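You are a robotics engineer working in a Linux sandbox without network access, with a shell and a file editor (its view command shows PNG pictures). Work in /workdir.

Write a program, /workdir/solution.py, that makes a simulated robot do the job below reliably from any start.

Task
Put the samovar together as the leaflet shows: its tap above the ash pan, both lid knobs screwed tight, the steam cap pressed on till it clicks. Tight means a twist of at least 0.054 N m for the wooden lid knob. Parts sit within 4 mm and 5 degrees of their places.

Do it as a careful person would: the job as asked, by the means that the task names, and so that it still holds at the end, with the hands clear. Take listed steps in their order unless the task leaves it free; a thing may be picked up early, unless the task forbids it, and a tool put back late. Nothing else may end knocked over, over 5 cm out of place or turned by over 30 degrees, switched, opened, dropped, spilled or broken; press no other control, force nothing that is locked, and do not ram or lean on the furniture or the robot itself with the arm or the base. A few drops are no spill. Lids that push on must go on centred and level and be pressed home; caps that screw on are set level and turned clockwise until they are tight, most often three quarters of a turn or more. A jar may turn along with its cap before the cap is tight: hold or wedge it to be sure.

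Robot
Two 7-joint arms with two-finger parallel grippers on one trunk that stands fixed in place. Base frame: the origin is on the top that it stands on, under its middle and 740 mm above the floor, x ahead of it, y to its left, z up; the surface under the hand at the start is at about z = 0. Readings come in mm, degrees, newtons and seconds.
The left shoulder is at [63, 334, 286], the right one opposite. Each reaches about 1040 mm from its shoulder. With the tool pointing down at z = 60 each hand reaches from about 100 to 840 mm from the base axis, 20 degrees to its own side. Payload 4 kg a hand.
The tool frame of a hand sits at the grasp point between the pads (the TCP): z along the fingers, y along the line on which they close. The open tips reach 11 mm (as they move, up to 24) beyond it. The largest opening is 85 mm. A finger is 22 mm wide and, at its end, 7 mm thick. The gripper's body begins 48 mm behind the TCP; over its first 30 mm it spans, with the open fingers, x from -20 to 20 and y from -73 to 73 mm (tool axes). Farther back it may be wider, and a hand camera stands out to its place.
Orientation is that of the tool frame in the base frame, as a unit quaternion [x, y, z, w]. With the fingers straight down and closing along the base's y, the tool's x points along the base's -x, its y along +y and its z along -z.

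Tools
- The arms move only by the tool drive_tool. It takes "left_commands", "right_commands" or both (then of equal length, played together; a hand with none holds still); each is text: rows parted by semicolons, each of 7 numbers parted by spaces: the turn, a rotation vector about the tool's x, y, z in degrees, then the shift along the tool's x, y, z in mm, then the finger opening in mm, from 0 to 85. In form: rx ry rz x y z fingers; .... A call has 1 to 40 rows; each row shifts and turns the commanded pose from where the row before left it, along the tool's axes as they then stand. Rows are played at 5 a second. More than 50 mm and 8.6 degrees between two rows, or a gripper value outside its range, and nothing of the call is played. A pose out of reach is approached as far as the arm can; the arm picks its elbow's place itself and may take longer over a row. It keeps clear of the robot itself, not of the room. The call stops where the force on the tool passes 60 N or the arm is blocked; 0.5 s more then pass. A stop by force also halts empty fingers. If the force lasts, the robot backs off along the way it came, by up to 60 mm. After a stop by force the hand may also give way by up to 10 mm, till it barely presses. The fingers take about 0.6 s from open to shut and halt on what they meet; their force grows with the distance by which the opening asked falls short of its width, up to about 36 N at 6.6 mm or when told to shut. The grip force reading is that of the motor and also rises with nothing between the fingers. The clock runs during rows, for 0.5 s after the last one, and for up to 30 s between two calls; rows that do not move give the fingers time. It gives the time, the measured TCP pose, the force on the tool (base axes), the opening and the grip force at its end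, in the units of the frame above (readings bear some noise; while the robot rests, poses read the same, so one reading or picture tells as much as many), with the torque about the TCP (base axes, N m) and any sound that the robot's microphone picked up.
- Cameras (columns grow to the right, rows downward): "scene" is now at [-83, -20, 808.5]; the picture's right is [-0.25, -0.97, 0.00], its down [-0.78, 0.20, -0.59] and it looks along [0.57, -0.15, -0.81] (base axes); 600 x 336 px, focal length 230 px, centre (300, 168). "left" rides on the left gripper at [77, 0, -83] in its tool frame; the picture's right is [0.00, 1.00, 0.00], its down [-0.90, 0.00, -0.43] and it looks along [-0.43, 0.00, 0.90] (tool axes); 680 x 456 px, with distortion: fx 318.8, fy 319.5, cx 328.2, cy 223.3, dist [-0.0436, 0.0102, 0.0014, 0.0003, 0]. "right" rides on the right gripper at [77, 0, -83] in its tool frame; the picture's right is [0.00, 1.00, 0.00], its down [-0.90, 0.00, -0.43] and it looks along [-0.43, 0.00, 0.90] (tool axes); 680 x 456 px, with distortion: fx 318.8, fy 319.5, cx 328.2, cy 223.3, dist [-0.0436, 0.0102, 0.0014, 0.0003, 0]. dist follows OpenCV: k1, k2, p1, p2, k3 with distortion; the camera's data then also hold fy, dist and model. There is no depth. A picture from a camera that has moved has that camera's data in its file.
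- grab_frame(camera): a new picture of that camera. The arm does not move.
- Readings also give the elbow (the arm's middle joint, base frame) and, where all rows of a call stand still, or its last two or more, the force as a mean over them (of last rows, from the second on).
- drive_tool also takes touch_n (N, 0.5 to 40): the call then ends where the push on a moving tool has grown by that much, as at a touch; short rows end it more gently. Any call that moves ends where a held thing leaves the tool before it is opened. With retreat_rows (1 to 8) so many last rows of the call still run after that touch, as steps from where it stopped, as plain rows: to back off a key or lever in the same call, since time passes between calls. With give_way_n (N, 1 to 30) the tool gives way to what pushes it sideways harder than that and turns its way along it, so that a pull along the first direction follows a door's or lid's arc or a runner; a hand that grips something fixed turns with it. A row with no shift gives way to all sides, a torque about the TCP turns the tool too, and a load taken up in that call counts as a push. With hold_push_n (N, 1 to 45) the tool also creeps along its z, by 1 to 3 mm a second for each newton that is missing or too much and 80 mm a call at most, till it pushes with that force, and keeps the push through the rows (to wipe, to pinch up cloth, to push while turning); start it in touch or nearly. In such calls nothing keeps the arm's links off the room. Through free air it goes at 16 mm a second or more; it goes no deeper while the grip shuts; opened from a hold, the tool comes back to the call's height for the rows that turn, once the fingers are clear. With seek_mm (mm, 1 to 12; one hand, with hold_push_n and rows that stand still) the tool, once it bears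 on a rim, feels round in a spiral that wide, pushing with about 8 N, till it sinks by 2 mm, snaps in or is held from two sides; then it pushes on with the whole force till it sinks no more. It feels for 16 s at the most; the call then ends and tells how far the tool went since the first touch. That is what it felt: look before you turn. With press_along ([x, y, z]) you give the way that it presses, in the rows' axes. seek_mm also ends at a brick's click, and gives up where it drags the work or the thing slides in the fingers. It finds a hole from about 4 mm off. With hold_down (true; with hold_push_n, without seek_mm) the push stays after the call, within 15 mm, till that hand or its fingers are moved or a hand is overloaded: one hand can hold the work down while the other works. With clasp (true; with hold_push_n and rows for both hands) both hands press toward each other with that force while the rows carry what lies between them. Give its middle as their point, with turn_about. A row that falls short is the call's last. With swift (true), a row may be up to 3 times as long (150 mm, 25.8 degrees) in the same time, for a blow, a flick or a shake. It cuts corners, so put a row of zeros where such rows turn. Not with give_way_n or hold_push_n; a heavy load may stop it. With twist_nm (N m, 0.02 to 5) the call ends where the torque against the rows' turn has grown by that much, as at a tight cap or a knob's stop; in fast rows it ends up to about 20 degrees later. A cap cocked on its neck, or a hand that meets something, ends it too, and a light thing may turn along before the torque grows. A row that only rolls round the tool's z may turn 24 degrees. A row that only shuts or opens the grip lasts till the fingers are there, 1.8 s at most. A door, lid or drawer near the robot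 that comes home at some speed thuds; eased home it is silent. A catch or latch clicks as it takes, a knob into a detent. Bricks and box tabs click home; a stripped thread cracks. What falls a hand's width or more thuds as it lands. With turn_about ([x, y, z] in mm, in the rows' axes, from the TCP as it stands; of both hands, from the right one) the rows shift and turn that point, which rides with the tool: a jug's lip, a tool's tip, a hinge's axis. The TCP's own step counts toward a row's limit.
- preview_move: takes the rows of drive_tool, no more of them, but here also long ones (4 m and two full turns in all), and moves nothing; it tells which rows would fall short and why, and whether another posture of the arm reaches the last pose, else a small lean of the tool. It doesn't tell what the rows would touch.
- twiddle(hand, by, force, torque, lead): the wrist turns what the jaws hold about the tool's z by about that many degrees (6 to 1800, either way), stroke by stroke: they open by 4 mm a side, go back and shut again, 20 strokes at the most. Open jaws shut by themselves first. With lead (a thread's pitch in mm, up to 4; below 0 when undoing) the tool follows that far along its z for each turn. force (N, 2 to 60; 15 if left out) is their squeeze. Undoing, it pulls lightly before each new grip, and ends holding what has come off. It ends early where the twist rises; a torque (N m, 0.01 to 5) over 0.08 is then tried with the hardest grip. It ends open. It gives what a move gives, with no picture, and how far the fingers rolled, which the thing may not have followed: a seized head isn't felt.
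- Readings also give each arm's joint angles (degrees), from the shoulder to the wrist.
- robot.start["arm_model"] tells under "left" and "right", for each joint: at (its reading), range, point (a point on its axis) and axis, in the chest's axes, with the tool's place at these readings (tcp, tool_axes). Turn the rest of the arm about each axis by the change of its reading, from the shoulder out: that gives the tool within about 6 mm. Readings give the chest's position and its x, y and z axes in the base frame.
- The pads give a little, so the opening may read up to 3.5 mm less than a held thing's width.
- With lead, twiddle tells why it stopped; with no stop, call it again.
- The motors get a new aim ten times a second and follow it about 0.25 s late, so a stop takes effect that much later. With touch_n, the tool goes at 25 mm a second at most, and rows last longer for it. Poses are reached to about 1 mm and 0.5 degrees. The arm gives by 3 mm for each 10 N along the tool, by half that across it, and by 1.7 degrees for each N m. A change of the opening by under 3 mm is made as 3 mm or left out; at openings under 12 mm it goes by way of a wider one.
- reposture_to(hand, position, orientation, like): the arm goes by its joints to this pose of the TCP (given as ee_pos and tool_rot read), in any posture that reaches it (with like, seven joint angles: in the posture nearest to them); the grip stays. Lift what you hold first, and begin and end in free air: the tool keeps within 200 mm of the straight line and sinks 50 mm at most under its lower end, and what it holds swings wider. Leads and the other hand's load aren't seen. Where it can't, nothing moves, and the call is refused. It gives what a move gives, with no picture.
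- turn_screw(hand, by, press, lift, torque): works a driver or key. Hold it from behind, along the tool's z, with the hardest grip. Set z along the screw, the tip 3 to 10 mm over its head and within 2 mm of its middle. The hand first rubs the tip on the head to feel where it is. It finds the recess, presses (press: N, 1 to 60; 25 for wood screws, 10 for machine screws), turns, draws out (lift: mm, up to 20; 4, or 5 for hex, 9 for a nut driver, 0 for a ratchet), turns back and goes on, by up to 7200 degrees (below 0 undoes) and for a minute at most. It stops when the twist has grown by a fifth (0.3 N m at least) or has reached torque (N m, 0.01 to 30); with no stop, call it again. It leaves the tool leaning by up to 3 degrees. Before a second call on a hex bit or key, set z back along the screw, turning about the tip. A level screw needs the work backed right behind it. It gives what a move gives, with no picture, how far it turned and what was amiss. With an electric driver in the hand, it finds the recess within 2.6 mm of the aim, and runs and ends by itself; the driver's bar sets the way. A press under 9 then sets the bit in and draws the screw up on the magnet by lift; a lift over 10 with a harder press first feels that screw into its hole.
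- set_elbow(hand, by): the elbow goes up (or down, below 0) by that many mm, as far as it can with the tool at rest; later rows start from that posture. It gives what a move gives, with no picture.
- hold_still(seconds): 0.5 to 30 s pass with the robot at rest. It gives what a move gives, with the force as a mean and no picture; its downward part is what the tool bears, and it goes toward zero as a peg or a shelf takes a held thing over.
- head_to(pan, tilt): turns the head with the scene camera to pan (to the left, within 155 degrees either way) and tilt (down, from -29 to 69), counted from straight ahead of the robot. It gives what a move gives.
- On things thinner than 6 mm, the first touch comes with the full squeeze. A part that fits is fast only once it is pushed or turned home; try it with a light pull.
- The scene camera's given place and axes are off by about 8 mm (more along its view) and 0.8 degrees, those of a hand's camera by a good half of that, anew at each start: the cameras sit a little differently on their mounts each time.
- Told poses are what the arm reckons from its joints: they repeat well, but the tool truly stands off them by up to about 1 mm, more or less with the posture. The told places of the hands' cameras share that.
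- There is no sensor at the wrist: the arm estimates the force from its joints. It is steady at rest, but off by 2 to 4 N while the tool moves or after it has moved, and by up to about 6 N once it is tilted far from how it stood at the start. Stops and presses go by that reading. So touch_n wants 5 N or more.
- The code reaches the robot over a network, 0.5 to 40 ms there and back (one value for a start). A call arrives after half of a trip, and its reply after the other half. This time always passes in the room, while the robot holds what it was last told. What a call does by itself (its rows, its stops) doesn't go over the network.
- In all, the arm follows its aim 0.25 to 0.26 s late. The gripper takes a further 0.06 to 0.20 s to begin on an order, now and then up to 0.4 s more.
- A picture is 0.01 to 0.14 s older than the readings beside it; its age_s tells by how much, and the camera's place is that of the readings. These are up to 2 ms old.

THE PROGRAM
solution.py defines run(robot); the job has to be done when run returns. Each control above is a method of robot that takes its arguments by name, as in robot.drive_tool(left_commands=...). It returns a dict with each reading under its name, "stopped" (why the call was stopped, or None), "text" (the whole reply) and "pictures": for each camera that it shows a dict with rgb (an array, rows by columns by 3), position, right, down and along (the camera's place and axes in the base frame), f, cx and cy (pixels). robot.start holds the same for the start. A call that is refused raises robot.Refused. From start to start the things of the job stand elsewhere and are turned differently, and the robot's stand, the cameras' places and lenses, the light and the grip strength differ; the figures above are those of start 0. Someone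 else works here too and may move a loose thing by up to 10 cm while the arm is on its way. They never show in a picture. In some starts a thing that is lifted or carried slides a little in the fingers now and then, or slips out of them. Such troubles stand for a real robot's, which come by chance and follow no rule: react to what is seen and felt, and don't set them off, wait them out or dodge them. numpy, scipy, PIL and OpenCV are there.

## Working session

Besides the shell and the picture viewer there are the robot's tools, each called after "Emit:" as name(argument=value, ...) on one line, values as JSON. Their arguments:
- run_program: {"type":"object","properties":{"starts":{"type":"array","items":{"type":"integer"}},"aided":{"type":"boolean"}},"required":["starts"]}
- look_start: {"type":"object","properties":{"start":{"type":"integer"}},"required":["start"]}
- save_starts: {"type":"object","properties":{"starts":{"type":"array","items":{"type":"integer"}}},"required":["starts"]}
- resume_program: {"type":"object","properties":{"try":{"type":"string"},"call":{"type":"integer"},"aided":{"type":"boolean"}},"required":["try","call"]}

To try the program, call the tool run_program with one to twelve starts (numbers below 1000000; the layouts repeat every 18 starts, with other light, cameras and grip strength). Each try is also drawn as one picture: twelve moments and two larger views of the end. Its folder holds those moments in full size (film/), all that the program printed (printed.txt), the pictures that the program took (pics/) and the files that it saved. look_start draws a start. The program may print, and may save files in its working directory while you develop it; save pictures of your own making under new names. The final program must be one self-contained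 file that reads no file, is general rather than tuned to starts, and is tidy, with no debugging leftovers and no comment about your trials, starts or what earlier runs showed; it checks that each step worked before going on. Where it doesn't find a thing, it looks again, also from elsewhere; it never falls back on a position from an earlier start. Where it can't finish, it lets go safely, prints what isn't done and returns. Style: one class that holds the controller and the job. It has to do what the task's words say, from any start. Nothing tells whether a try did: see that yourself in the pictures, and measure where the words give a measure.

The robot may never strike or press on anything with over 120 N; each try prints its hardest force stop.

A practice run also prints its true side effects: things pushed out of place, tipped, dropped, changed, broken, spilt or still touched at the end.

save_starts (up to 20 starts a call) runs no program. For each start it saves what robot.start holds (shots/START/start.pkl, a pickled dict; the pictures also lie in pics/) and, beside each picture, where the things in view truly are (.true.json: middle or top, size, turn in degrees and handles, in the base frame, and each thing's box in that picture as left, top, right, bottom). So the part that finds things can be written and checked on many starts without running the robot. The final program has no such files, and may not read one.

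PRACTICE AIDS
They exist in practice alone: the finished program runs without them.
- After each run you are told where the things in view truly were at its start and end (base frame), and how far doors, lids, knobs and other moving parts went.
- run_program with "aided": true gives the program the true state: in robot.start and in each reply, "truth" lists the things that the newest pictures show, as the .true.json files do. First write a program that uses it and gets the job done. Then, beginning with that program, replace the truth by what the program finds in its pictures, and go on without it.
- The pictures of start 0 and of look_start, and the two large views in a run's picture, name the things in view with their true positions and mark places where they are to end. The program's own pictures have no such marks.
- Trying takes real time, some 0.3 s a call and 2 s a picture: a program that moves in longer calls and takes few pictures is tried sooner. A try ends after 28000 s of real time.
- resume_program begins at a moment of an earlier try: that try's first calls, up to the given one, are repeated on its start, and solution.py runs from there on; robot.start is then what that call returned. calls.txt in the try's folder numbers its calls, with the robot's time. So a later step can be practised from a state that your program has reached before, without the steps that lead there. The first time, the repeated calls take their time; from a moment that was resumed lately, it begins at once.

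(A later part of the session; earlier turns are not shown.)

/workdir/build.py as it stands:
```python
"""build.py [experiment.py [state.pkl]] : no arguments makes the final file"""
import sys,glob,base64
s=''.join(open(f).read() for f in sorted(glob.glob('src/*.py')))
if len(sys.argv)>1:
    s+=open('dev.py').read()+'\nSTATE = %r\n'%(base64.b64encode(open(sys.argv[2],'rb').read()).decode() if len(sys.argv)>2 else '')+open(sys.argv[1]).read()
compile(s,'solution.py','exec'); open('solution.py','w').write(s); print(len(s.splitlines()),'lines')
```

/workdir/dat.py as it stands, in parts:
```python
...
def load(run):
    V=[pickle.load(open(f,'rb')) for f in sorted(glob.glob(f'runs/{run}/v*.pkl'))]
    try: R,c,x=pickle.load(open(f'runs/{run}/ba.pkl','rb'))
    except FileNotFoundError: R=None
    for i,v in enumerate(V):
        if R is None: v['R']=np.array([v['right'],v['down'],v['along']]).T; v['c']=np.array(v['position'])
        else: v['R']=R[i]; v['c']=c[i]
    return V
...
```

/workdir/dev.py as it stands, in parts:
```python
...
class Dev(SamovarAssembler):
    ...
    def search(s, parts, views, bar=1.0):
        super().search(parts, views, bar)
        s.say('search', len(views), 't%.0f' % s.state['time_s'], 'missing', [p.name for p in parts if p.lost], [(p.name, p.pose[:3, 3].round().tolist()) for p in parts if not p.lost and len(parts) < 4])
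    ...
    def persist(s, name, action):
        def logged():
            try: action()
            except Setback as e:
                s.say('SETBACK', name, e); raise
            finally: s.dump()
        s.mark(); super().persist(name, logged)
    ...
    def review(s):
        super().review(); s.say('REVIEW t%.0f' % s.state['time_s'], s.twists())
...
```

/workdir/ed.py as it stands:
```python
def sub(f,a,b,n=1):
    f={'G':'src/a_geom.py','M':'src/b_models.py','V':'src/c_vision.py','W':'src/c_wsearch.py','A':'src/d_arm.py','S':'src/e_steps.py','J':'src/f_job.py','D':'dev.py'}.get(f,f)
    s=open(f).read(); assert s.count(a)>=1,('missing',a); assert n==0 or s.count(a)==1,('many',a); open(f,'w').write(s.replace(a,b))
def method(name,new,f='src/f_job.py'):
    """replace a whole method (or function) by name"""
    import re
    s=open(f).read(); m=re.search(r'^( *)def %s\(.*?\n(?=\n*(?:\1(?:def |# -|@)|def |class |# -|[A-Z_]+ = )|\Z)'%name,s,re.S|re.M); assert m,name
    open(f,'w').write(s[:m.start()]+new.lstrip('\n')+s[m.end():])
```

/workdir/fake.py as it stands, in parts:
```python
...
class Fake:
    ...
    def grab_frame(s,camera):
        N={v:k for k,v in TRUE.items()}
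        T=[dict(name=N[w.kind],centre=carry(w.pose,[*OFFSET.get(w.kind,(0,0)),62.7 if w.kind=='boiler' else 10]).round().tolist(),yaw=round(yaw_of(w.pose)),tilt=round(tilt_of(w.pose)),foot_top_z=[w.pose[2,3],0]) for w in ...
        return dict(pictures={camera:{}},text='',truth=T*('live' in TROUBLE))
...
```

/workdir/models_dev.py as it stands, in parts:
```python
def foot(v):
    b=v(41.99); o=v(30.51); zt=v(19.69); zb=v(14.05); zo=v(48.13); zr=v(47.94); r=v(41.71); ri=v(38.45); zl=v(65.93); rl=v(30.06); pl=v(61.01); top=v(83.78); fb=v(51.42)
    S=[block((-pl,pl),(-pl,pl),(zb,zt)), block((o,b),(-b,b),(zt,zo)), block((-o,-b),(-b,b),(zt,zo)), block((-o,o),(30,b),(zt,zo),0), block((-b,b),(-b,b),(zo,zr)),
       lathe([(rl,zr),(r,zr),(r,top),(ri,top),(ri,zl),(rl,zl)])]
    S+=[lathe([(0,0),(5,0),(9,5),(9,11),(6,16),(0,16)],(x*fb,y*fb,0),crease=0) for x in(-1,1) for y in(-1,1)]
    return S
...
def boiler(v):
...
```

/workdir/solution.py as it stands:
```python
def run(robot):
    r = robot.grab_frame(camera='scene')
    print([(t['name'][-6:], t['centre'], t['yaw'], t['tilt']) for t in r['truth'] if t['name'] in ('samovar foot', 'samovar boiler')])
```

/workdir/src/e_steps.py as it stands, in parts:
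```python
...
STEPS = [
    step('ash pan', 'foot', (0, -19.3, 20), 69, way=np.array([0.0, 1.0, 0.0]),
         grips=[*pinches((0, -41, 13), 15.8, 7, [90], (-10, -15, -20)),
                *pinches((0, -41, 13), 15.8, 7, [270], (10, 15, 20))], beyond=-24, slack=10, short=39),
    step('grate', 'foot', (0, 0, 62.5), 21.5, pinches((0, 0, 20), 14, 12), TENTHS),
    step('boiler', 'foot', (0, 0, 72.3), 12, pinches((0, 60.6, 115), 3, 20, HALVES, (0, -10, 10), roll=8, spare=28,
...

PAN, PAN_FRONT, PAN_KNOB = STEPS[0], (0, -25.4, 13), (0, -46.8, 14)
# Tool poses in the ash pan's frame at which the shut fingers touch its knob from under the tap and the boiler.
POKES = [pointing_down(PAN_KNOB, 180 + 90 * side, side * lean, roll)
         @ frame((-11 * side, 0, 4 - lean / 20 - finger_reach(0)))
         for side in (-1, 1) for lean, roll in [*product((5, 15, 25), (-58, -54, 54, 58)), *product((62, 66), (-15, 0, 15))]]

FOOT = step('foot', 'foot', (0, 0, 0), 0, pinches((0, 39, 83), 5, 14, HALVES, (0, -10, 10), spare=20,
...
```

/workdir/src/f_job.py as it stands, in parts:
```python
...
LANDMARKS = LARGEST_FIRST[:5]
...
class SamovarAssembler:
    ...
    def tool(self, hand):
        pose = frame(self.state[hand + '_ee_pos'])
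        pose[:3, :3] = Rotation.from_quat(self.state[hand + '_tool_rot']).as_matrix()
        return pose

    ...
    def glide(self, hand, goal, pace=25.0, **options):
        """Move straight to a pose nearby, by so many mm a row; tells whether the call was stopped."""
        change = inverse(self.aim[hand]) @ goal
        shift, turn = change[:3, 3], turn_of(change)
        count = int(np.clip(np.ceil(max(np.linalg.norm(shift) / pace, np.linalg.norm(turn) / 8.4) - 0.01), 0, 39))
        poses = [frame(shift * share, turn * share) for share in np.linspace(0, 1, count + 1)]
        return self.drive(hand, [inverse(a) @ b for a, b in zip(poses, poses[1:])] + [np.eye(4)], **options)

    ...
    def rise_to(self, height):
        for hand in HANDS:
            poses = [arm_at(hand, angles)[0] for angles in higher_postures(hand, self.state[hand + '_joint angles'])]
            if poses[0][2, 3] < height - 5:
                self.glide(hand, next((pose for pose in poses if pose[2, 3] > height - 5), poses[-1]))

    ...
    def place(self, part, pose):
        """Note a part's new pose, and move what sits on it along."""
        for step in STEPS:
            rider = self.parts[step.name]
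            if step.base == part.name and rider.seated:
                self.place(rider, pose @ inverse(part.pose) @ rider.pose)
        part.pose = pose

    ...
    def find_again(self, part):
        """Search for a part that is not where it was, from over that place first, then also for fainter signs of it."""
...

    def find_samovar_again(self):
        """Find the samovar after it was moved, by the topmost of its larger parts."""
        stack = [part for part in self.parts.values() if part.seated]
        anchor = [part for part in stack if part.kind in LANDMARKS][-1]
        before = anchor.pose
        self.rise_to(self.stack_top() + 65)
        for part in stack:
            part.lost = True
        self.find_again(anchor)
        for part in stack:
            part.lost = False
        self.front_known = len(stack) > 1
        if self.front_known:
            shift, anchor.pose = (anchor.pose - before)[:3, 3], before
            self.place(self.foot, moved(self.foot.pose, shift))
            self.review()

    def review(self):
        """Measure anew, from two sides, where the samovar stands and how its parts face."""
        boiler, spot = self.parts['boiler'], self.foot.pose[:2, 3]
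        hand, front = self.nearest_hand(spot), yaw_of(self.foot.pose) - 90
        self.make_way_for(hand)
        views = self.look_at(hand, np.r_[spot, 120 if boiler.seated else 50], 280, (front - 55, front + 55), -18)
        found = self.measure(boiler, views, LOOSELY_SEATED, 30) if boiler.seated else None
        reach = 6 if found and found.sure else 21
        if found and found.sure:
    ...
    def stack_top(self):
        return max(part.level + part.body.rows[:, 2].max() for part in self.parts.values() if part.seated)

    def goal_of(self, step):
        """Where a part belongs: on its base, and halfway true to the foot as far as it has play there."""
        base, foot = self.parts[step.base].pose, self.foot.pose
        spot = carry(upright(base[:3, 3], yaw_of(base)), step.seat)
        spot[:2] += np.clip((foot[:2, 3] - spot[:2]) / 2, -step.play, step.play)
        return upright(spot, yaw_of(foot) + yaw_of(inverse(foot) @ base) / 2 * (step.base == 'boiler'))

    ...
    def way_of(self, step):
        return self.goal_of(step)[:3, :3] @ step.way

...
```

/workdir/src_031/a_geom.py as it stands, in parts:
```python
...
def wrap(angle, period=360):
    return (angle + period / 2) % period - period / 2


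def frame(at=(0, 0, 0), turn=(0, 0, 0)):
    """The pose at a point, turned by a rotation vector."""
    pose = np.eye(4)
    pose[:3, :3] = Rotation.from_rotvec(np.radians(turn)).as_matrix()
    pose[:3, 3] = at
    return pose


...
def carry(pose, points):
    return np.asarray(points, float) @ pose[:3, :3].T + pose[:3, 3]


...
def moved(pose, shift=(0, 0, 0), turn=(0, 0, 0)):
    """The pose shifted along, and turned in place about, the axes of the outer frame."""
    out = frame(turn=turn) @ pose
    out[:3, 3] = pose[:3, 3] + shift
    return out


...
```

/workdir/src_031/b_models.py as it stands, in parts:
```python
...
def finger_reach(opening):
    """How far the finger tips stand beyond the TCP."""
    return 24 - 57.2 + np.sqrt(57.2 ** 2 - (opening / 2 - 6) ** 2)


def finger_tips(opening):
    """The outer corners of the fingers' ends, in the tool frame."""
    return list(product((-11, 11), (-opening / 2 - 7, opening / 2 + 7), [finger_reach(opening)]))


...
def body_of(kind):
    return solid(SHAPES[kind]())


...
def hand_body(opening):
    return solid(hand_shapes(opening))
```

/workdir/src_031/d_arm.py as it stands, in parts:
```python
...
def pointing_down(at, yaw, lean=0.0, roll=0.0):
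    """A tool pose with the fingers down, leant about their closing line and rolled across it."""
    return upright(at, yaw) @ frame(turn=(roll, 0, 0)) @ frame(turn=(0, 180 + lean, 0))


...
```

```bash
cd /workdir && cat > xd.py <<'E'
def experiment(d):
    def slide(hand, point):
        way, front = d.way_of(PAN), carry(d.goal_of(PAN), point)
        left = ((front - carry(d.tool(hand), finger_tips(0))) @ way).min(); print('left %.1f' % left)
        d.robot.grab_frame(camera='scene')
        for k in range(int(left) + 5):
            d.glide(hand, moved(d.aim[hand], way), 2); T = {t['name']: t for t in d.robot.truth}
            print(k + 1, np.array(d.state[hand + '_ft_force']), 'lag %.1f' % ((d.aim[hand] - d.tool(hand))[:3, 3] @ way), *[str([int(x) for x in (*T[n]['centre'], T[n]['yaw'], T[n]['tilt'])]) for n in ('ash pan', 'samovar foot', 'samovar boiler') if n in T])
        raise SystemError
    d.slide_home = slide
    try: d.persist('alignment', d.square_up)
    except SystemError: pass
E
python build.py xd.py runs/039_start246/state134.pkl
```

```text
2282 lines
```

Emit:
resume_program(try="039_start246", call=134, aided=true)

```text
start 246: the program ran to its end; ended at 250 s after 37 calls; force stops 0; side effects: hw sam drawer is still touched; picture: runs/042_start246/film.png
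truly, at the start (base frame, mm): samovar foot middle [493.0, -167.0, 42.0], turned 80.0 degrees; fire grate middle [615.0, -440.0, 22.0], turned 93.0 degrees; samovar boiler middle [453.0, -425.0, 71.0], turned 93.0 degrees; flue pipe middle [402.0, -565.0, 83.0], turned 93.0 degrees; boiler lid middle [435.0, 15.0, 19.0], turned 90.0 degrees; teapot crown middle [565.0, -10.0, 29.0], turned 90.0 degrees; porcelain teapot middle [510.0, 170.0, 41.0], turned 180.0 degrees; tea strainer middle [635.0, 150.0, 29.0], turned 90.0 degrees; teapot lid middle [389.0, 170.0, 23.0], turned 90.0 degrees; ash pan middle [608.0, -336.0, 21.0], turned 93.0 degrees; tap plug middle [499.0, -562.0, 35.0], turned 93.0 degrees; wooden lid knob middle [640.0, -35.0, 21.0], turned 90.0 degrees; wooden lid knob middle [640.0, 20.0, 21.0], turned 90.0 degrees; steam cap middle [640.0, 75.0, 17.0], turned 90.0 degrees; boiler board middle [507.0, -447.0, 11.0], turned 93.0 degrees; teapot board middle [515.0, 90.0, 4.0], turned 90.0 degrees
truly, at the end (base frame, mm): samovar foot middle [492.0, -178.0, 42.0], turned 81.0 degrees; fire grate middle [492.0, -178.0, 76.0], turned 133.0 degrees; samovar boiler middle [383.0, -201.0, 86.0], turned 90.0 degrees; flue pipe middle [402.0, -565.0, 83.0], turned 93.0 degrees; boiler lid middle [435.0, 15.0, 19.0], turned 90.0 degrees; teapot crown middle [565.0, -10.0, 29.0], turned 90.0 degrees; porcelain teapot middle [510.0, 170.0, 41.0], turned 180.0 degrees; tea strainer middle [635.0, 150.0, 29.0], turned 90.0 degrees; teapot lid middle [389.0, 170.0, 23.0], turned 90.0 degrees; wooden lid knob middle [640.0, -35.0, 21.0], turned 90.0 degrees; wooden lid knob middle [640.0, 20.0, 21.0], turned 90.0 degrees; boiler board middle [507.0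, -447.0, 11.0], turned 93.0 degrees; teapot board middle [515.0, 90.0, 4.0], turned 90.0 degrees; samovar leaflet middle [219.0, 69.0, 133.0], turned 85.0 degrees
left 15.9
1 [ 2.5  1.2 -0.6] lag -0.4 [521, -172, 33, 80, 0] [493, -167, 42, 80, 0] [521, -171, 135, 81, 0]
2 [2.9 1.2 1.5] lag -0.4 [521, -172, 33, 80, 0] [493, -167, 42, 80, 0] [521, -171, 135, 81, 0]
3 [2.7 0.3 1.3] lag -0.4 [521, -172, 33, 80, 0] [493, -167, 42, 80, 0] [521, -171, 135, 81, 0]
4 [3.6 1.3 1.6] lag -0.4 [521, -172, 33, 80, 0] [493, -167, 42, 80, 0] [521, -171, 135, 81, 0]
5 [ 4.1 -0.7  0. ] lag -0.0 [521, -172, 33, 80, 0] [493, -167, 42, 80, 0] [521, -171, 135, 81, 0]
6 [ 4.3 -1.1  0.4] lag -0.1 [521, -172, 33, 80, 0] [493, -167, 42, 80, 0] [521, -171, 135, 81, 0]
7 [ 3.8  1.5 -0.2] lag -0.4 [521, -172, 33, 80, 0] [493, -167, 42, 80, 0] [521, -171, 135, 81, 0]
8 [3.6 1.  0.9] lag -0.2 [520, -172, 33, 80, 0] [493, -167, 42, 80, 0] [521, -171, 135, 81, 0]
9 [ 4.   1.2 -0.8] lag -0.3 [519, -172, 33, 80, 0] [493, -167, 42, 80, 0] [521, -171, 135, 81, 0]
10 [2.8 0.3 0.1] lag 0.2 [518, -172, 33, 80, 0] [493, -167, 42, 80, 0] [521, -171, 135, 81, 0]
11 [1.8 1.6 0.1] lag -0.0 [517, -172, 33, 80, 0] [493, -167, 42, 80, 0] [521, -171, 135, 81, 0]
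12 [3.5 2.6 0.2] lag -0.0 [516, -171, 33, 80, 0] [493, -167, 42, 80, 0] [521, -171, 135, 81, 0]
13 [ 4.4  2.5 -0.4] lag 0.0 [515, -171, 33, 80, 0] [493, -167, 42, 80, 0] [521, -171, 135, 81, 0]
14 [ 2.9  1.  -0.9] lag -0.2 [513, -182, 33, 80, 0] [493, -178, 42, 81, 0] [415, -234, 112, 116, 69]
15 [ 4.5  0.1 -0.4] lag 0.1 [512, -181, 33, 80, 0] [493, -178, 42, 81, 0] [380, -219, 90, 81, 67]
16 [ 4.7 -0.1  0.5] lag -0.1 [511, -182, 33, 81, 0] [493, -178, 42, 81, 0] [384, -200, 86, 90, 66]
17 [ 7.  -0.7 -0.1] lag 0.8 [511, -182, 33, 81, 0] [493, -178, 42, 81, 0] [384, -200, 86, 90, 66]
18 [ 8.7 -0.9 -0.3] lag 1.7 [511, -182, 33, 81, 0] [493, -178, 42, 81, 0] [384, -200, 86, 90, 66]
19 [11.3  0.1 -1.1] lag 2.6 [511, -182, 33, 81, 0] [493, -178, 42, 81, 0] [384, -200, 86, 90, 66]
20 [11.7  0.2 -1.3] lag 0.0 [511, -182, 33, 81, 0] [492, -178, 42, 81, 0] [383, -201, 86, 90, 66]
```

```bash
cd /workdir && cat > t45.py <<'E'
import re,glob
for f in sorted(glob.glob('runs/0[23]*/lines.txt')):
    if f<'runs/026' : continue
    L=open(f).read().split('\n'); stage=''
    for i,l in enumerate(L):
        m=re.match(r'\d+ PLAN (.*?) t\d',l)
        if m and not (i and 'TURN' in L[i-1]): stage=m[1]
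        if 'TURN boiler' in l:
            nxt=[x for x in L[i:i+40] if re.search(r'review (foot|boiler)',x)][:2]
            print(f[5:17],stage[:10].ljust(10),l.split()[-1],'|',*[re.sub(r' err.*| cerr.*','',x).split('review')[1] for x in nxt])
E
python t45.py | cut -c1-170
```

```text
027_start131 right knob -3.9 |  boiler 0.50/592 [-1.2  0.6  0.6] y0.0 t0.3  foot 0.64/253 [ 0.9 -0.6 -0.1] y-0.3 t0.0
027_start157 right knob 3.4 |  boiler 0.50/662 [-1.2 -0.2  1.2] y-0.0 t0.0  foot 0.63/249 [ 1.1  0.1 -0.1] y-0.0 t0.0
028_start205 right knob -3.3 |  boiler 0.55/602 [-0.4  1.3  0.4] y-0.6 t0.7  foot 0.72/249 [ 0.1 -1.1 -0. ] y0.1 t0.0
028_start206 right knob -4.6 |  boiler 0.51/611 [0.4 1.1 0.8] y-1.4 t0.6  foot 0.68/252 [-0.5 -1.3 -0. ] y0.2 t0.0
028_start208 right knob 4.2 |  boiler 0.57/624 [0.2 0.1 1.6] y-0.2 t0.2  foot 0.74/253 [-0.2 -0.  -0.1] y0.1 t0.0
029_start209 boiler     2.2 |  boiler 0.56/990 [-0.8 -0.3 -0.6] y0.1 t0.2  foot 0.70/251 [ 0.8  0.1 -0.1] y0.0 t0.0
029_start209 teapot lid -2.6 |  boiler 0.56/593 [-0.1 -0.1  0.8] y-0.1 t0.5  foot 0.70/287 [-0.2  0.1 -0.1] y-0.1 t0.0
029_start211 teapot lid -2.3 |  boiler 0.47/592 [-0.9  2.1 -0.4] y-0.9 t0.9  foot 0.65/284 [ 0.8 -2.4 -0.1] y0.2 t0.0
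029_start212 tap plug   2.8 |
029_start214 boiler     2.7 |  boiler 0.59/1010 [-1.2  0.1 -0.3] y0.1 t0.1  foot 0.71/250 [ 1.4  0.1 -0.1] y0.3 t0.0
029_start215 right knob -2.4 |  boiler 0.56/640 [1.8 0.7 1.4] y-1.0 t0.5  foot 0.78/276 [-1.8 -0.7  0. ] y-0.2 t0.0
029_start216 right knob -5.0 |  boiler 0.59/616 [0.6 0.6 0.7] y-0.8 t0.2  foot 0.73/224 [-0.8 -0.8  0.1] y0.1 t0.0
029_start217 right knob 2.7 |  boiler 0.50/637 [ 0.3 -1.   0.6] y0.7 t0.3  foot 0.70/256 [-0.5  1.  -0.1] y-0.0 t0.0
029_start221 right knob -3.4 |  boiler 0.55/598 [-0.6  1.2  1. ] y-0.2 t0.1  foot 0.71/254 [ 0.7 -1.4 -0.1] y-0.0 t0.0
030_start234 right knob -3.4 |  boiler 0.58/568 [-0.5  0.7  0.1] y-0.2 t0.3  foot 0.74/226 [ 0.7 -0.9 -0. ] y-0.0 t0.0
039_start245 boiler     10.8 |  boiler 0.66/1105 [13.  -5.4 -0.6] y-1.5 t0.1  foot 0.76/207 [ 0.4 -0.8  0. ] y-8.9 t0.0
039_start245 boiler     7.0 |  boiler 0.14/1091 [10.9 28.4  0. ] y-31.2 t0.4  foot 0.75/223 [ 3.4 10.1  0.1] y-12.2 t0.0
```

```bash
cd /workdir && cat > t43.py <<'E'
from off import *
P={'foot':np.eye(4)}
for st in STEPS: P[st.name]=P[st.base]@frame(st.seat)
pts=carry(P['boiler'],body_of('boiler').skin); T=cKDTree(pts)
for i,p in enumerate(POKES[:18]):
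    end=P['ash pan']@p; sk=hand_body(0).skin; d,j=T.query(carry(end,sk)); k=d.argmin()
    print(i,'boiler %.1f'%d.min(),'hand pt',sk[k].round(),'boiler pt',pts[j[k]].round(),'low %.0f'%carry(end,sk[sk[:,2]<-30])[:,2].min())
E
python t43.py; sed -i 's/^def experiment(d):/def experiment(d):\n    POKES[:] = [POKES[k] for k in (8, 9, 10, 11)]/' xd.py; python build.py xd.py runs/039_start246/state134.pkl
```

```text
0 boiler 13.2 hand pt [ 12. -36. -30.] boiler pt [-10. -92.  97.] low 20
1 boiler 8.9 hand pt [ 12. -38. -32.] boiler pt [-10. -96.  97.] low 27
2 boiler 9.0 hand pt [ 10.  40. -34.] boiler pt [ 10. -92.  97.] low 27
3 boiler 13.4 hand pt [ 10.  40. -34.] boiler pt [ 10. -92.  97.] low 19
4 boiler 10.4 hand pt [ 10. -42. -36.] boiler pt [-10. -98.  97.] low 17
5 boiler 6.2 hand pt [  6. -42. -36.] boiler pt [-10. -98.  97.] low 24
6 boiler 6.5 hand pt [  6.  40. -34.] boiler pt [ 10. -98.  97.] low 23
7 boiler 10.6 hand pt [ 10.  40. -34.] boiler pt [ 10. -98.  97.] low 16
8 boiler 8.8 hand pt [  0. -42. -36.] boiler pt [-10. -98.  97.] low 12
9 boiler 4.8 hand pt [ -2. -42. -36.] boiler pt [-10. -98.  97.] low 19
10 boiler 4.8 hand pt [ -2.  42. -36.] boiler pt [ 10. -98.  97.] low 18
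11 boiler 8.8 hand pt [  0.  42. -36.] boiler pt [ 10. -98.  97.] low 11
12 boiler 10.2 hand pt [-20. -14. -50.] boiler pt [   0. -120.   85.] low -20
13 boiler 11.6 hand pt [-20.   0. -50.] boiler pt [   0. -120.   85.] low -11
14 boiler 10.3 hand pt [-20.  12. -50.] boiler pt [   0. -120.   85.] low -21
15 boiler 15.3 hand pt [-20. -14. -50.] boiler pt [   0. -120.   85.] low -31
16 boiler 16.7 hand pt [-20.   0. -50.] boiler pt [   0. -120.   85.] low -22
17 boiler 15.5 hand pt [-20.  12. -50.] boiler pt [   0. -120.   85.] low -31
2283 lines
```

Emit:
resume_program(try="039_start246", call=134, aided=true)

```text
start 246: the program ran to its end; ended at 249 s after 37 calls; force stops 0; side effects: hw sam drawer is still touched; picture: runs/043_start246/film.png
truly, at the start (base frame, mm): samovar foot middle [493.0, -167.0, 42.0], turned 80.0 degrees; fire grate middle [615.0, -440.0, 22.0], turned 93.0 degrees; samovar boiler middle [453.0, -425.0, 71.0], turned 93.0 degrees; flue pipe middle [402.0, -565.0, 83.0], turned 93.0 degrees; boiler lid middle [435.0, 15.0, 19.0], turned 90.0 degrees; teapot crown middle [565.0, -10.0, 29.0], turned 90.0 degrees; porcelain teapot middle [510.0, 170.0, 41.0], turned 180.0 degrees; tea strainer middle [635.0, 150.0, 29.0], turned 90.0 degrees; teapot lid middle [389.0, 170.0, 23.0], turned 90.0 degrees; ash pan middle [608.0, -336.0, 21.0], turned 93.0 degrees; tap plug middle [499.0, -562.0, 35.0], turned 93.0 degrees; wooden lid knob middle [640.0, -35.0, 21.0], turned 90.0 degrees; wooden lid knob middle [640.0, 20.0, 21.0], turned 90.0 degrees; steam cap middle [640.0, 75.0, 17.0], turned 90.0 degrees; boiler board middle [507.0, -447.0, 11.0], turned 93.0 degrees; teapot board middle [515.0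, 90.0, 4.0], turned 90.0 degrees
truly, at the end (base frame, mm): samovar foot middle [492.0, -169.0, 42.0], turned 77.0 degrees; samovar boiler middle [518.0, -174.0, 135.0], turned 79.0 degrees; boiler lid middle [435.0, 15.0, 19.0], turned 90.0 degrees; teapot crown middle [565.0, -10.0, 29.0], turned 90.0 degrees; porcelain teapot middle [510.0, 170.0, 41.0], turned 180.0 degrees; tea strainer middle [635.0, 150.0, 29.0], turned 90.0 degrees; teapot lid middle [389.0, 170.0, 23.0], turned 90.0 degrees; ash pan middle [510.0, -174.0, 33.0], turned 77.0 degrees; wooden lid knob middle [640.0, -35.0, 21.0], turned 90.0 degrees; wooden lid knob middle [640.0, 20.0, 21.0], turned 90.0 degrees; steam cap middle [640.0, 75.0, 17.0], turned 90.0 degrees; boiler board middle [507.0, -447.0, 11.0], turned 93.0 degrees; teapot board middle [515.0, 90.0, 4.0], turned 90.0 degrees; samovar leaflet middle [219.0, 69.0, 133.0], turned 85.0 degrees
left 15.2
1 [2.3 0.4 0.8] lag 0.5 [521, -172, 33, 80, 0] [493, -167, 42, 80, 0] [521, -171, 135, 81, 0]
2 [ 2.5 -1.3  1.2] lag 0.8 [521, -172, 33, 80, 0] [493, -167, 42, 80, 0] [521, -171, 135, 81, 0]
3 [ 3.5 -0.7  0.9] lag 0.5 [521, -172, 33, 80, 0] [493, -167, 42, 80, 0] [521, -171, 135, 81, 0]
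4 [ 2.6 -0.1  1. ] lag -0.1 [521, -172, 33, 80, 0] [493, -167, 42, 80, 0] [521, -171, 135, 81, 0]
5 [3.  1.5 1.4] lag 0.1 [521, -172, 33, 80, 0] [493, -167, 42, 80, 0] [521, -171, 135, 81, 0]
6 [ 4.6 -0.2  0.9] lag -0.2 [521, -172, 33, 80, 0] [493, -167, 42, 80, 0] [521, -171, 135, 81, 0]
7 [4.2 1.1 1.2] lag -0.2 [520, -172, 33, 80, 0] [493, -167, 42, 80, 0] [521, -171, 135, 81, 0]
8 [ 4.2  1.6 -0.7] lag -0.0 [519, -172, 33, 80, 0] [493, -167, 42, 80, 0] [521, -171, 135, 81, 0]
9 [3.2 1.3 1.2] lag 0.3 [518, -172, 33, 80, 0] [493, -167, 42, 80, 0] [521, -171, 135, 81, 0]
10 [ 3.5  1.9 -1.3] lag 0.1 [517, -171, 33, 80, 0] [493, -167, 42, 80, 0] [521, -171, 135, 81, 0]
11 [ 1.2  1.4 -0.2] lag 0.3 [513, -174, 33, 76, 0] [492, -169, 42, 77, 0] [518, -174, 135, 78, 0]
12 [1.1 1.4 0.3] lag 0.3 [513, -174, 33, 76, 0] [492, -169, 42, 77, 0] [518, -174, 135, 79, 0]
13 [2.9 2.5 0.7] lag 0.4 [513, -174, 33, 76, 0] [492, -169, 42, 77, 0] [518, -174, 135, 79, 0]
14 [ 2.6  2.7 -0.5] lag 0.2 [513, -174, 33, 76, 0] [492, -169, 42, 77, 0] [518, -174, 135, 79, 0]
15 [1.4 2.2 0.3] lag 0.6 [513, -174, 33, 76, 0] [492, -169, 42, 77, 0] [518, -174, 135, 79, 0]
16 [ 3.6 -0.3  0.9] lag 0.2 [512, -174, 33, 76, 0] [492, -169, 42, 77, 0] [518, -174, 135, 79, 0]
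17 [ 4.  -0.6  0.4] lag 0.4 [511, -174, 33, 76, 0] [492, -169, 42, 77, 0] [518, -174, 135, 79, 0]
18 [ 5.6 -0.5  1.5] lag 0.3 [511, -174, 33, 76, 0] [492, -169, 42, 77, 0] [518, -174, 135, 79, 0]
19 [6.7 1.4 0.8] lag 0.8 [510, -174, 33, 77, 0] [492, -169, 42, 77, 0] [518, -174, 135, 79, 0]
20 [7.8 1.2 0.4] lag 1.8 [510, -174, 33, 77, 0] [492, -169, 42, 77, 0] [518, -174, 135, 79, 0]
```

```bash
cd /workdir && cat > t46.py <<'E'
from off import *
import sys
for run in sorted(glob.glob('runs/0[23][0-9]*')):
    if not ('runs/027'<run<'runs/031' or '039' in run): continue
    try: shots=pickle.load(open(run+'/shots.pkl','rb'))
    except Exception: continue
    last=None; out=[]
    for s in shots:
        t=next((t for t in s['truth'] if t['name']=='samovar foot'),None)
        if not t: continue
        now=np.array([*t['centre'][:2],t['yaw']])
        if last is not None and np.abs(wrap(now-last)).max()>1.5: out.append('%s[%s]%s'%(s['n'],(s['held'] or '-')[:4]+'/'+[k for k in ['foot']+[st.name for st in STEPS] if k in s['seated']][-1][-6:],wrap(now-last).astype(int).tolist()))
        last=now
    if out: print(run[5:8],run[-3:],*out)
E
python t46.py | cut -c1-230
```

```text
027 130 318[-/boiler][4, -6, -5]
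027 155 73[ash /foot][-2, 0, 0]
028 209 51[-/foot][99, 8, 2]
028 211 88[ash /foot][3, 0, 0] 90[ash /foot][42, 6, -1] 93[ash /foot][-11, -3, 0] 95[ash /foot][4, 0, -1] 98[ash /foot][-2, 2, 3] 103[ash /foot][0, 2, 1] 108[ash /foot][-2, 0, 1] 113[ash /foot][-2, -1, -1] 118[ash /foot][-2, -1, 0
029 212 193[-/p plug][-11, 9, -1]
030 232 59[foot/foot][95, 1, 1] 76[foot/foot][-94, -1, 1]
030 233 60[foot/foot][95, 2, 0] 77[foot/foot][-96, 0, 1]
030 234 59[foot/foot][94, 2, 0] 76[foot/foot][-95, -1, 0]
030 235 62[-/foot][-1, -4, 0]
030 237 59[foot/foot][95, 0, 0] 76[foot/foot][-93, 0, -1]
030 240 57[foot/foot][95, -1, 0] 74[foot/foot][-95, -1, 0]
030 241 59[foot/foot][95, -1, 0] 76[foot/foot][-96, 1, -1]
039 242 163[-/boiler][-1, -2, -2]
039 244 119[-/boiler][10, -10, -8]
039 245 122[-/boiler][15, -13, -14] 176[-/boiler][14, -6, -9] 214[-/boiler][4, 9, -12]
039 246 162[-/boiler][2, -10, 4]
039 247 184[-/boiler][-9, -7, 9]
039 248 220[-/boiler][-2, -2, 0]
039 249 162[-/boiler][-1, -7, 7]
```

```bash
cd /workdir && diff -r src_030 src_031 | cut -c1-170; for r in 028 029 030 039; do for f in runs/${r}_*/lines.txt; do echo -n "${f:5:3} ${f:14:3} "; grep -A14 "PLAN boiler" $f | grep -E "PLAN boiler| in boiler|load boiler" | sed -n '1p;$p;x;$p' >/dev/null; grep -B1 " in boiler" $f | tail -2 | sed -E 's/^[0-9]+ +//; s/load boiler \S+ //; s/\[[^]]*\] \[[^]]*\] +(ADOPT)? ?err/err/; s/in boiler pecks//' | tr '\n' ' ' | tr -s ' ' | cut -c1-150; echo; done; done | grep -v '^$'
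```

```text
diff -r src_030/b_models.py src_031/b_models.py
89c89
< # How a part can come to rest when it falls over: its spin about its axis and the tilt of that axis.
---
> # How a part can come to rest when it falls over or leans on another: its spin about its axis and that axis's tilt.
96c96,97
<           'teapot': [(spin, 68) for spin in (57, -57, 90, -90, 129, -129)], 'teapot lid': [(0, 135)]}
---
>           'teapot': [(spin, 68) for spin in (57, -57, 90, -90, 129, -129)], 'teapot lid': [(0, 135)],
>           'lid': [(0, 13), (0, 28)]}
diff -r src_030/e_steps.py src_031/e_steps.py
34c34
<                    bias=frame((0 if any(at[:2]) else 0.7, 0, 0)),
---
>                    bias=frame((0 if any(at[:2]) else 0.7, 0, 0)), lengthwise=False,
77c77
<              'lid': [(16, 49.6)], 'steam cap': [(9.5, 15.8)], 'knob': [(16, 20.8)], 'crown': [(36, 76.6), (7, 49.2)],
---
>              'lid': [(19.5, 49.6)], 'steam cap': [(9.5, 15.8)], 'knob': [(16, 20.8)], 'crown': [(36, 76.6), (7, 49.2)],
105,106c105,109
<             if rise < 7 and leaves_room(carry(inverse(held), body_of(step.kind).skin), grip):
<                 grips.append(varied(grip, pose=held, cost=grip.cost + rise / 2 + slant / 20 + 20 * slope))
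---
>             points, up = carry(inverse(held), body_of(step.kind).skin), unit(tool[2, :3] * [1, 0, 1])
>             if rise < 7 and leaves_room(points, grip):
>                 lengthwise = not all(leaves_room(points - up * far, grip) for far in (8, 16, 26, 38))
>                 grips.append(varied(grip, pose=held, lengthwise=lengthwise,
>                                     cost=grip.cost + rise / 2 + slant / 20 + 20 * slope))
112c115
<     """From the grip on a part to where the hand is well clear of it: upward, as far as the closing line allows."""
---
>     """From the grip on a part to where the hand is well clear of it: upward, or along the fingers if need be."""
115c118,119
<     return unit(UP - tool[:3, 1] * tool[2, 1]) * max(height, 12 - step.depth * step.way[2])
---
>     way = -tool[:3, 2] if grip.lengthwise else unit(UP - tool[:3, 1] * tool[2, 1])
>     return way * max(height, 12 - step.depth * step.way[2])
diff -r src_030/f_job.py src_031/f_job.py
44c44,45
<                                    lost=True, seated=name == 'foot', joined=False, level=0.0, decoys=[], tried=[])
---
>                                    lost=True, seated=name == 'foot', joined=False, level=0.0, decoys=[], tried=[],
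>                                    fumbles=0)
131c132
<         """The nearest pose on the same level from which the hand and its load can go straight up with that much room."""
---
>         """The nearest pose on this level from which the hand and its load can go straight up with that much room."""
337c338
<             overlap = 0.7 if self.started and part.kind in FASTENED else 0.2
---
>             overlap = 0.7 if self.started and part.kind in (*FASTENED, 'lid') else 0.2
514c515
<         for shift in (0, 20 * UP, 40 * UP, lead):
---
>         for shift in (0, 20 * UP, 40 * UP, lead / 2, lead):
582a584
>             part.fumbles += 1
594c596,597
<         if abs(width - grip.width) > 2.5 or found.score < 0.2:
---
>         as_wide = max(grip.width - 4.5, grip.width / 2) < width < grip.width + 2.5
>         if not as_wide or found.score < 0.2 and found.seen > 10:
596c599,600
<             if width < grip.width - 5:
---
>             part.fumbles += 1
>             if width < grip.width - 6:
1030c1034
<         """Find the step's part if it is lost: on its seat if it was last near that, else anywhere."""
---
>         """Find the step's part if it is lost or eludes the fingers: on its seat if it was near that, else anywhere."""
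1032a1037,1039
>         if part.fumbles > 1 and not near and not part.lost:
>             part.fumbles = 0
>             self.examine(part)
028 200 w3.9 err [ 0.3 -0.4 0.8] -1.1 t0 lag [-0.7 0.1 -0.5] 1 [-0.2 -0.8 5.5] F [0.7, 1.0, -4.1] 
028 201 w3.5 err [-1.6 -0.5 0.5] 3.1 t1 lag [-0.4 0.4 -0.2] 1 [-0.1 -0.3 5.2] F [0.6, 1.9, -4.8] 
028 202 w3.9 err [0.6 0.2 0.4] -0.0 t0 lag [ 0.4 -0.7 -0.1] 1 [-0.2 0.5 5.1] F [2.0, -1.5, -3.9] 
028 203 w4.0 err [ 0.4 -0.7 1.3] 0.1 t0 lag [-0.6 0.3 -0. ] 1 [-0. -0.1 5. ] F [0.4, -0.1, -6.4] 
028 204 w4.1 err [ 0.5 -0.9 0.1] 0.2 t0 lag [ 0.3 -0.5 0.2] 1 [-0. 0.4 4.8] F [0.0, 0.3, -5.9] 
028 205 w4.0 err [ 1.1 -0.9 1.3] 0.5 t1 lag [-0.8 -0.3 0. ] 1 [-0. -0.3 5. ] F [-0.4, -1.0, -5.3] 
028 206 w4.1 err [-0.3 -1. 1. ] -0.2 t0 lag [ 0.5 -0.2 -0.7] 1 [0.2 0.5 5.7] F [2.1, 0.4, -3.6] 
028 207 w3.9 err [ 0.4 0.4 -0.2] 0.4 t0 lag [ 0.2 0.2 -0.5] 1 [0.2 0.2 5.5] F [0.8, 0.0, -5.6] 
028 208 w3.9 err [-0.1 0.3 0.9] -0.1 t0 lag [ 0. -0.5 0.4] 1 [0.2 0.2 4.6] F [-1.8, 2.2, -4.5] 
028 209 
028 210 w3.9 err [ 0.2 -0.6 0.6] 0.1 t0 lag [-0.3 0.2 -0.3] 1 [-0.1 -0.2 5.3] F [1.0, 0.8, -5.4] 
028 211 
029 205 w4.0 err [ 0.4 -1.7 -0.5] -0.3 t0 lag [ 0.3 0.5 -0.2] 1 [ 0.1 -0.4 5.2] F [0.3, 0.0, -4.9] 
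029 209 w4.0 err [ 1.7 -0.5 0.2] -0.5 t0 lag [-0.2 -0.2 0.1] 1 [-0.4 -0.3 4.9] F [-1.8, -0.8, -2.9] 
029 211 w4.1 err [ 0.2 -0.5 0.5] 0.6 t0 lag [ 0.1 -0. -1.2] 1 [0.6 0.1 6.2] F [0.3, 0.3, -4.8] 
029 212 w3.8 err [ 0.4 -0.4 0.9] 0.1 t0 lag [-0.4 0.6 -0.6] 1 [-0.2 -0.3 5.6] F [1.2, -0.2, -5.5] 
029 213 w3.8 err [ 2.1 -1.6 6. ] 2.3 t2 lag [0.1 0. 0.3] 1 [ 0.3 -0.3 4.7] F [1.2, 0.1, -5.7] 
029 214 w3.8 err [-0.1 -0.6 1.4] -0.9 t0 lag [-0.2 -0.2 -0.1] 1 [-0.5 0.3 5.1] F [-0.5, 0.2, -4.8] 
029 215 w4.2 err [0.7 0.1 1.3] -0.9 t0 lag [ 0. -1. -1.] 1 [0.6 0.7 6. ] F [-1.8, -1.9, -6.6] 
029 216 w4.0 err [-0.4 -0.6 1.1] 0.1 t0 lag [ 0.4 -0.8 -0.8] 1 [-0. 0. 5.8] F [-1.3, 1.7, -4.4] 
029 217 w4.1 err [-0.5 0.4 1. ] -0.1 t0 lag [ 0.1 -0.3 -0.7] 1 [-0.3 0.4 5.7] F [-1.3, 0.0, -4.7] 
029 218 w4.1 err [-0.1 0.2 0.8] 0.8 t1 lag [-0.7 -0.9 -0.5] 1 [0.3 0.2 5.5] F [-0.8, 0.2, -5.3] 
029 219 w4.1 err [ 0.2 -0.4 1.9] 0.3 t0 lag [-0.1 -0.9 -0.6] 1 [0.3 0.7 5.6] F [0.0, -2.1, -6.3] 
029 221 w4.0 err [1.5 0.5 0.3] -0.3 t0 lag [ 0. 0.1 -1. ] 1 [-0.4 -0.1 6. ] F [0.1, 0.0, -8.1] 
030 230 w4.0 err [ 0.7 -0.2 0.6] 0.8 t0 lag [ 0.1 0.2 -0.3] 1 [ 0.2 -0.1 5.3] F [0.5, -0.9, -5.4] 
030 231 w4.0 err [0.7 0. 0.8] -1.9 t0 lag [ 0.1 0. -0.5] 1 [0.1 0.4 5.5] F [0.4, -0.9, -5.5] 
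030 232 w3.9 err [ 0.3 -0. 0.5] -0.6 t0 lag [ 0.2 -0.3 -0.2] 1 [-0. -0.2 5.2] F [-0.1, 0.8, -4.4] 
030 233 w4.0 err [ 0.5 -1.3 -0.2] 0.8 t0 lag [ 0. -0.4 -0.5] 1 [-0.1 0.4 5.5] F [-0.1, -1.1, -5.6] 
030 234 w4.0 err [-0.1 -0.8 0.7] 0.6 t0 lag [ 0.8 -0.4 -0.4] 1 [-0. -0.1 5.4] F [-0.1, 0.9, -4.6] 
030 235 w3.6 err [-0.3 -1.1 0.6] 3.5 t0 lag [ 0.8 0.2 -0.3] 1 [0.1 0.2 5.3] F [-0.9, -0.9, -5.5] 
030 236 w3.9 err [ 0.3 0.9 -0.5] -1.2 t0 lag [ 0.3 -0.5 -0.2] 1 [0.3 0.3 5.2] F [2.2, -0.5, -4.7] 
030 237 w4.0 err [0.5 0.1 1.6] 0.7 t0 lag [0.3 0.9 0.7] 1 [ 0.6 -0.3 4.3] F [0.1, 0.0, -4.5] 
030 238 
030 239 w3.9 err [-0.2 -0. 0.1] 0.5 t0 lag [ 0. -0.5 0.2] 1 [-0. 0.2 4.8] F [-0.9, 0.8, -4.7] 
030 240 w3.8 err [ 0.7 -0.9 0.9] 0.9 t0 lag [-0.2 -0.8 0.4] 1 [-0.7 -0.2 4.6] F [0.5, 0.4, -5.3] 
030 241 w4.2 err [-0.3 -0.9 1.1] -1.4 t0 lag [ 0.5 -0.2 -0.8] 1 [-0.5 0.3 5.8] F [-1.4, 0.6, -4.6] 
039 242 w4.0 err [ 0.9 -0.9 0.6] 0.2 t0 lag [-0.6 0.1 -0.3] 1 [ 0.3 -0.9 5.3] F [-1.0, -0.4, -2.8] 
039 243 w4.0 err [ 1. -0.5 1.1] 0.1 t1 lag [0.5 0.7 0.2] 1 [-0.3 -0.7 4.8] F [0.0, 0.9, -4.8] 
039 244 w4.0 err [-0.5 -0.4 1.6] -0.5 t0 lag [-0.3 -0.6 -1.3] 1 [0. 0.3 6.3] F [0.4, 0.3, -6.5] 
039 245 w4.0 err [-0.4 -0. 0.1] -0.2 t0 lag [0.1 0.1 0.2] 1 [-0.5 -0.6 4.8] F [-0.5, 1.3, -4.9] 
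039 246 w4.1 err [-0.1 -0.8 1.3] 0.3 t0 lag [-0.2 -0.4 -0. ] 1 [ 0.5 -0.7 5. ] F [-1.2, -2.1, -4.5] 
039 247 w4.0 err [ 0.1 -0.2 1. ] -1.6 t0 lag [-0.3 0.2 0.3] 1 [ 0.1 -0.1 4.7] F [0.2, -1.7, -3.5] 
039 248 w3.9 err [ 0.6 -0.1 1.8] -0.3 t1 lag [-0.2 -0.7 0.5] 1 [0.5 0.5 4.5] F [-0.6, 0.1, -5.4] 
039 249 w4.0 err [ 0.3 -0.2 -0.3] 0.0 t0 lag [-0.2 0.2 -0.4] 1 [ 0.1 -0.1 5.4] F [0.9, 1.6, -5.9] 
039 257 w3.9 err [-0.4 -0.3 1.3] -0.2 t0 lag [ 0.4 -0.6 -0. ] 1 [ 0. -0.2 5. ] F [-0.5, 0.2, -4.8] 
```

```bash
cd /workdir && cat > e4.py <<'E'
from ed import *
sub('S', "PAN, PAN_FRONT, PAN_KNOB = STEPS[0], (0, -25.4, 13), (0, -46.8, 14)", "PAN, GRATE, BOILER = STEPS[:3]\nPAN_FRONT, PAN_KNOB = (0, -25.4, 13), (0, -46.8, 14)")
sub('S', """POKES = [pointing_down(PAN_KNOB, 180 + 90 * side, side * lean, roll)
         @ frame((-11 * side, 0, 4 - lean / 20 - finger_reach(0)))
         for side in (-1, 1) for lean, roll in [*product((5, 15, 25), (-58, -54, 54, 58)), *product((62, 66), (-15, 0, 15))]]
""", """POKES = [pointing_down(PAN_KNOB, 180 + 90 * side, side * lean, roll)
         @ frame((-11 * side, 0, 4 - lean / 20 - finger_reach(0))) for side in (-1, 1)
         for lean, roll in [*product((5, 15), (-58, -54, 0, 54, 58)), *product((62, 66), (-15, 0, 15))]]
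""")
sub('S', "at which the shut fingers touch its knob from under the tap and the boiler.", "at which the shut fingers touch its knob, most of them from under the boiler.")
method('find_samovar_again', '''
    def find_samovar_again(self):
        """Find the samovar by the topmost of its larger parts; if that has come off, by the next one below."""
        stack = [part for part in self.parts.values() if part.seated]
        anchor = [part for part in stack if part.kind in LANDMARKS][-1]
        before = anchor.pose
        self.rise_to(self.stack_top() + 65)
        for part in stack:
            part.lost = True
        try:
            self.find_again(anchor)
        except DeadEnd:
            if anchor is self.foot:
                raise
            for part in stack[[other.name for other in stack].index(anchor.name):]:
                part.seated, part.done = part.joined, part.joined
            return self.find_samovar_again()
        for part in stack:
            part.lost = False
        self.front_known = len(stack) > 1
        if self.front_known:
            shift, anchor.pose = (anchor.pose - before)[:3, 3], before
            self.place(self.foot, moved(self.foot.pose, shift))
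            self.review()
''')
E
grep -n "undone\|\.joined\|\.seated" src/*.py dev.py x*.py fake.py | cut -c1-190
```

```text
src/f_job.py:49:        self.undone = [step.name for step in STEPS]
src/f_job.py:99:        return [part for part in self.parts.values() if not part.lost and not part.joined
src/f_job.py:300:            found = spun if spun.score > found.score + 0.1 * part.seated else found
src/f_job.py:301:        found.sure = found.score > (0.6 if part.seated and part.kind in FASTENED else 0.8) * CONVINCING[part.kind]
src/f_job.py:308:            if step.base == part.name and rider.seated:
src/f_job.py:344:            floors = [part.level] if part.seated else [BOARD, 0] if self.started else [BOARD]
src/f_job.py:345:            for rest, floor in product(rests_of(part.kind) if self.started and not part.seated else [STANDS], floors):
src/f_job.py:419:                self.search([part], views[-16:], 1 if len(views) < 12 or part.seated else 0.8)
src/f_job.py:422:                if not part.seated:
src/f_job.py:430:        stack = [part for part in self.parts.values() if part.seated]
src/f_job.py:450:        views = self.look_at(hand, np.r_[spot, 120 if boiler.seated else 50], 280, (front - 55, front + 55), -18)
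src/f_job.py:451:        found = self.measure(boiler, views, LOOSELY_SEATED, 30) if boiler.seated else None
src/f_job.py:462:        if self.parts[PAN.name].seated:
src/f_job.py:477:        (self.foot if part.seated else part).lost = True
src/f_job.py:482:        if not part.seated:
src/f_job.py:517:        return [part for part in self.known() if part.seated]
src/f_job.py:520:        return max(part.level + part.body.rows[:, 2].max() for part in self.parts.values() if part.seated)
src/f_job.py:843:        part.pose, part.seated = found.pose, found.sure and self.misfit(step, found.pose) < ALLOWED
src/f_job.py:846:        if not part.seated:
src/f_job.py:852:        base, self.parts[step.name].joined = self.parts[step.base], True
src/f_job.py:854:                                        if self.parts[other.name].joined for shape in SHAPES[other.kind]()]
src/f_job.py:984:        if not part.seated:
src/f_job.py:993:            part.seated = True
src/f_job.py:1001:        twist = abs(self.twist(step, part.pose)) if part.seated else 0
src/f_job.py:1036:        return (self.goal_of(PAN) - pan.pose)[:3, 3] @ self.way_of(PAN) if pan.seated else 0
src/f_job.py:1111:            self.undone.remove(step.name)
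src/f_job.py:1133:        faults = ['the %s is not on' % name for name in self.undone]
src/f_job.py:1135:                   if step.name not in self.undone and abs(self.twist(step, self.parts[step.name].pose)) > 5]
dev.py:25:                    if np.abs(wrap(now - was)).max() > 2.5 and s.owner.parts[TRUE[t['name']]].seated: s.owner.say('MOVED', k, t['name'], wrap(now - was))
dev.py:87:        return ' '.join('%s %.1f/%s' % (st.name, s.twist(st, s.parts[st.name].pose), '%.0f' % wrap(T[st.kind] - T['foot'], 360 / len(st.alike)) if st.kind in T and 'foot' in T else
dev.py:103:                            poses={k: None if p.lost else p.pose for k, p in s.parts.items()}, seated=[k for k, p in s.parts.items() if p.seated], joined=[k for k, p in s.parts.it
dev.py:110:                         parts={k: {a: b for a, b in vars(p).items() if a not in ('body', 'marks')} for k, p in s.parts.items()}, undone=s.undone), open('state%03d.pkl' % s.robot.
dev.py:115:        s.state = s.robot.r.start; s.aim = d['aim']; s.undone = d['undone']
dev.py:117:            if s.parts[st.name].joined: s.join(st)
x1.py:17:        if not d.parts[st.name].seated: d.assemble(st); d.mark()
x3.py:48:        if d.tag == 6: d.parts[S[n].base].seated = True
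x4.py:25:    d.jaws(h, d.held.grip.opening if step.name == 'boiler' else d.held.grip.width + 8); d.held = None; part.pose = d.goal_of(step); d.withdraw(h, part); part.seated = True
x4.py:46:    d.withdraw(h, part); part.seated = True; tell(d, h, 'left', part)
x4.py:73:        step = S['teapot']; d.parts['crown'].seated = True; home = d.parts['teapot'].pose
x4.py:75:            step.grips = pinches((x, 0, 35), 8, bite, (0, 180), (0,)); d.parts['teapot'].seated = False
xb.py:55:            if role and step.kind == 'knob' or not d.parts[step.base].seated: continue
xb.py:58:                d.persist(step.name, partial(d.put_on, step)); d.undone.remove(step.name)
xb.py:63:    d.finish(); print('undone', d.undone)
xc.py:4:    def confirm(step, views): d.parts[step.name].seated = True; d.note_seated(d.parts[step.name], d.goal_of(step))
fake.py:176:            w=nearest(part.body,part.pose); w.pose=part.pose=d.goal_of(step); part.seated=True
```

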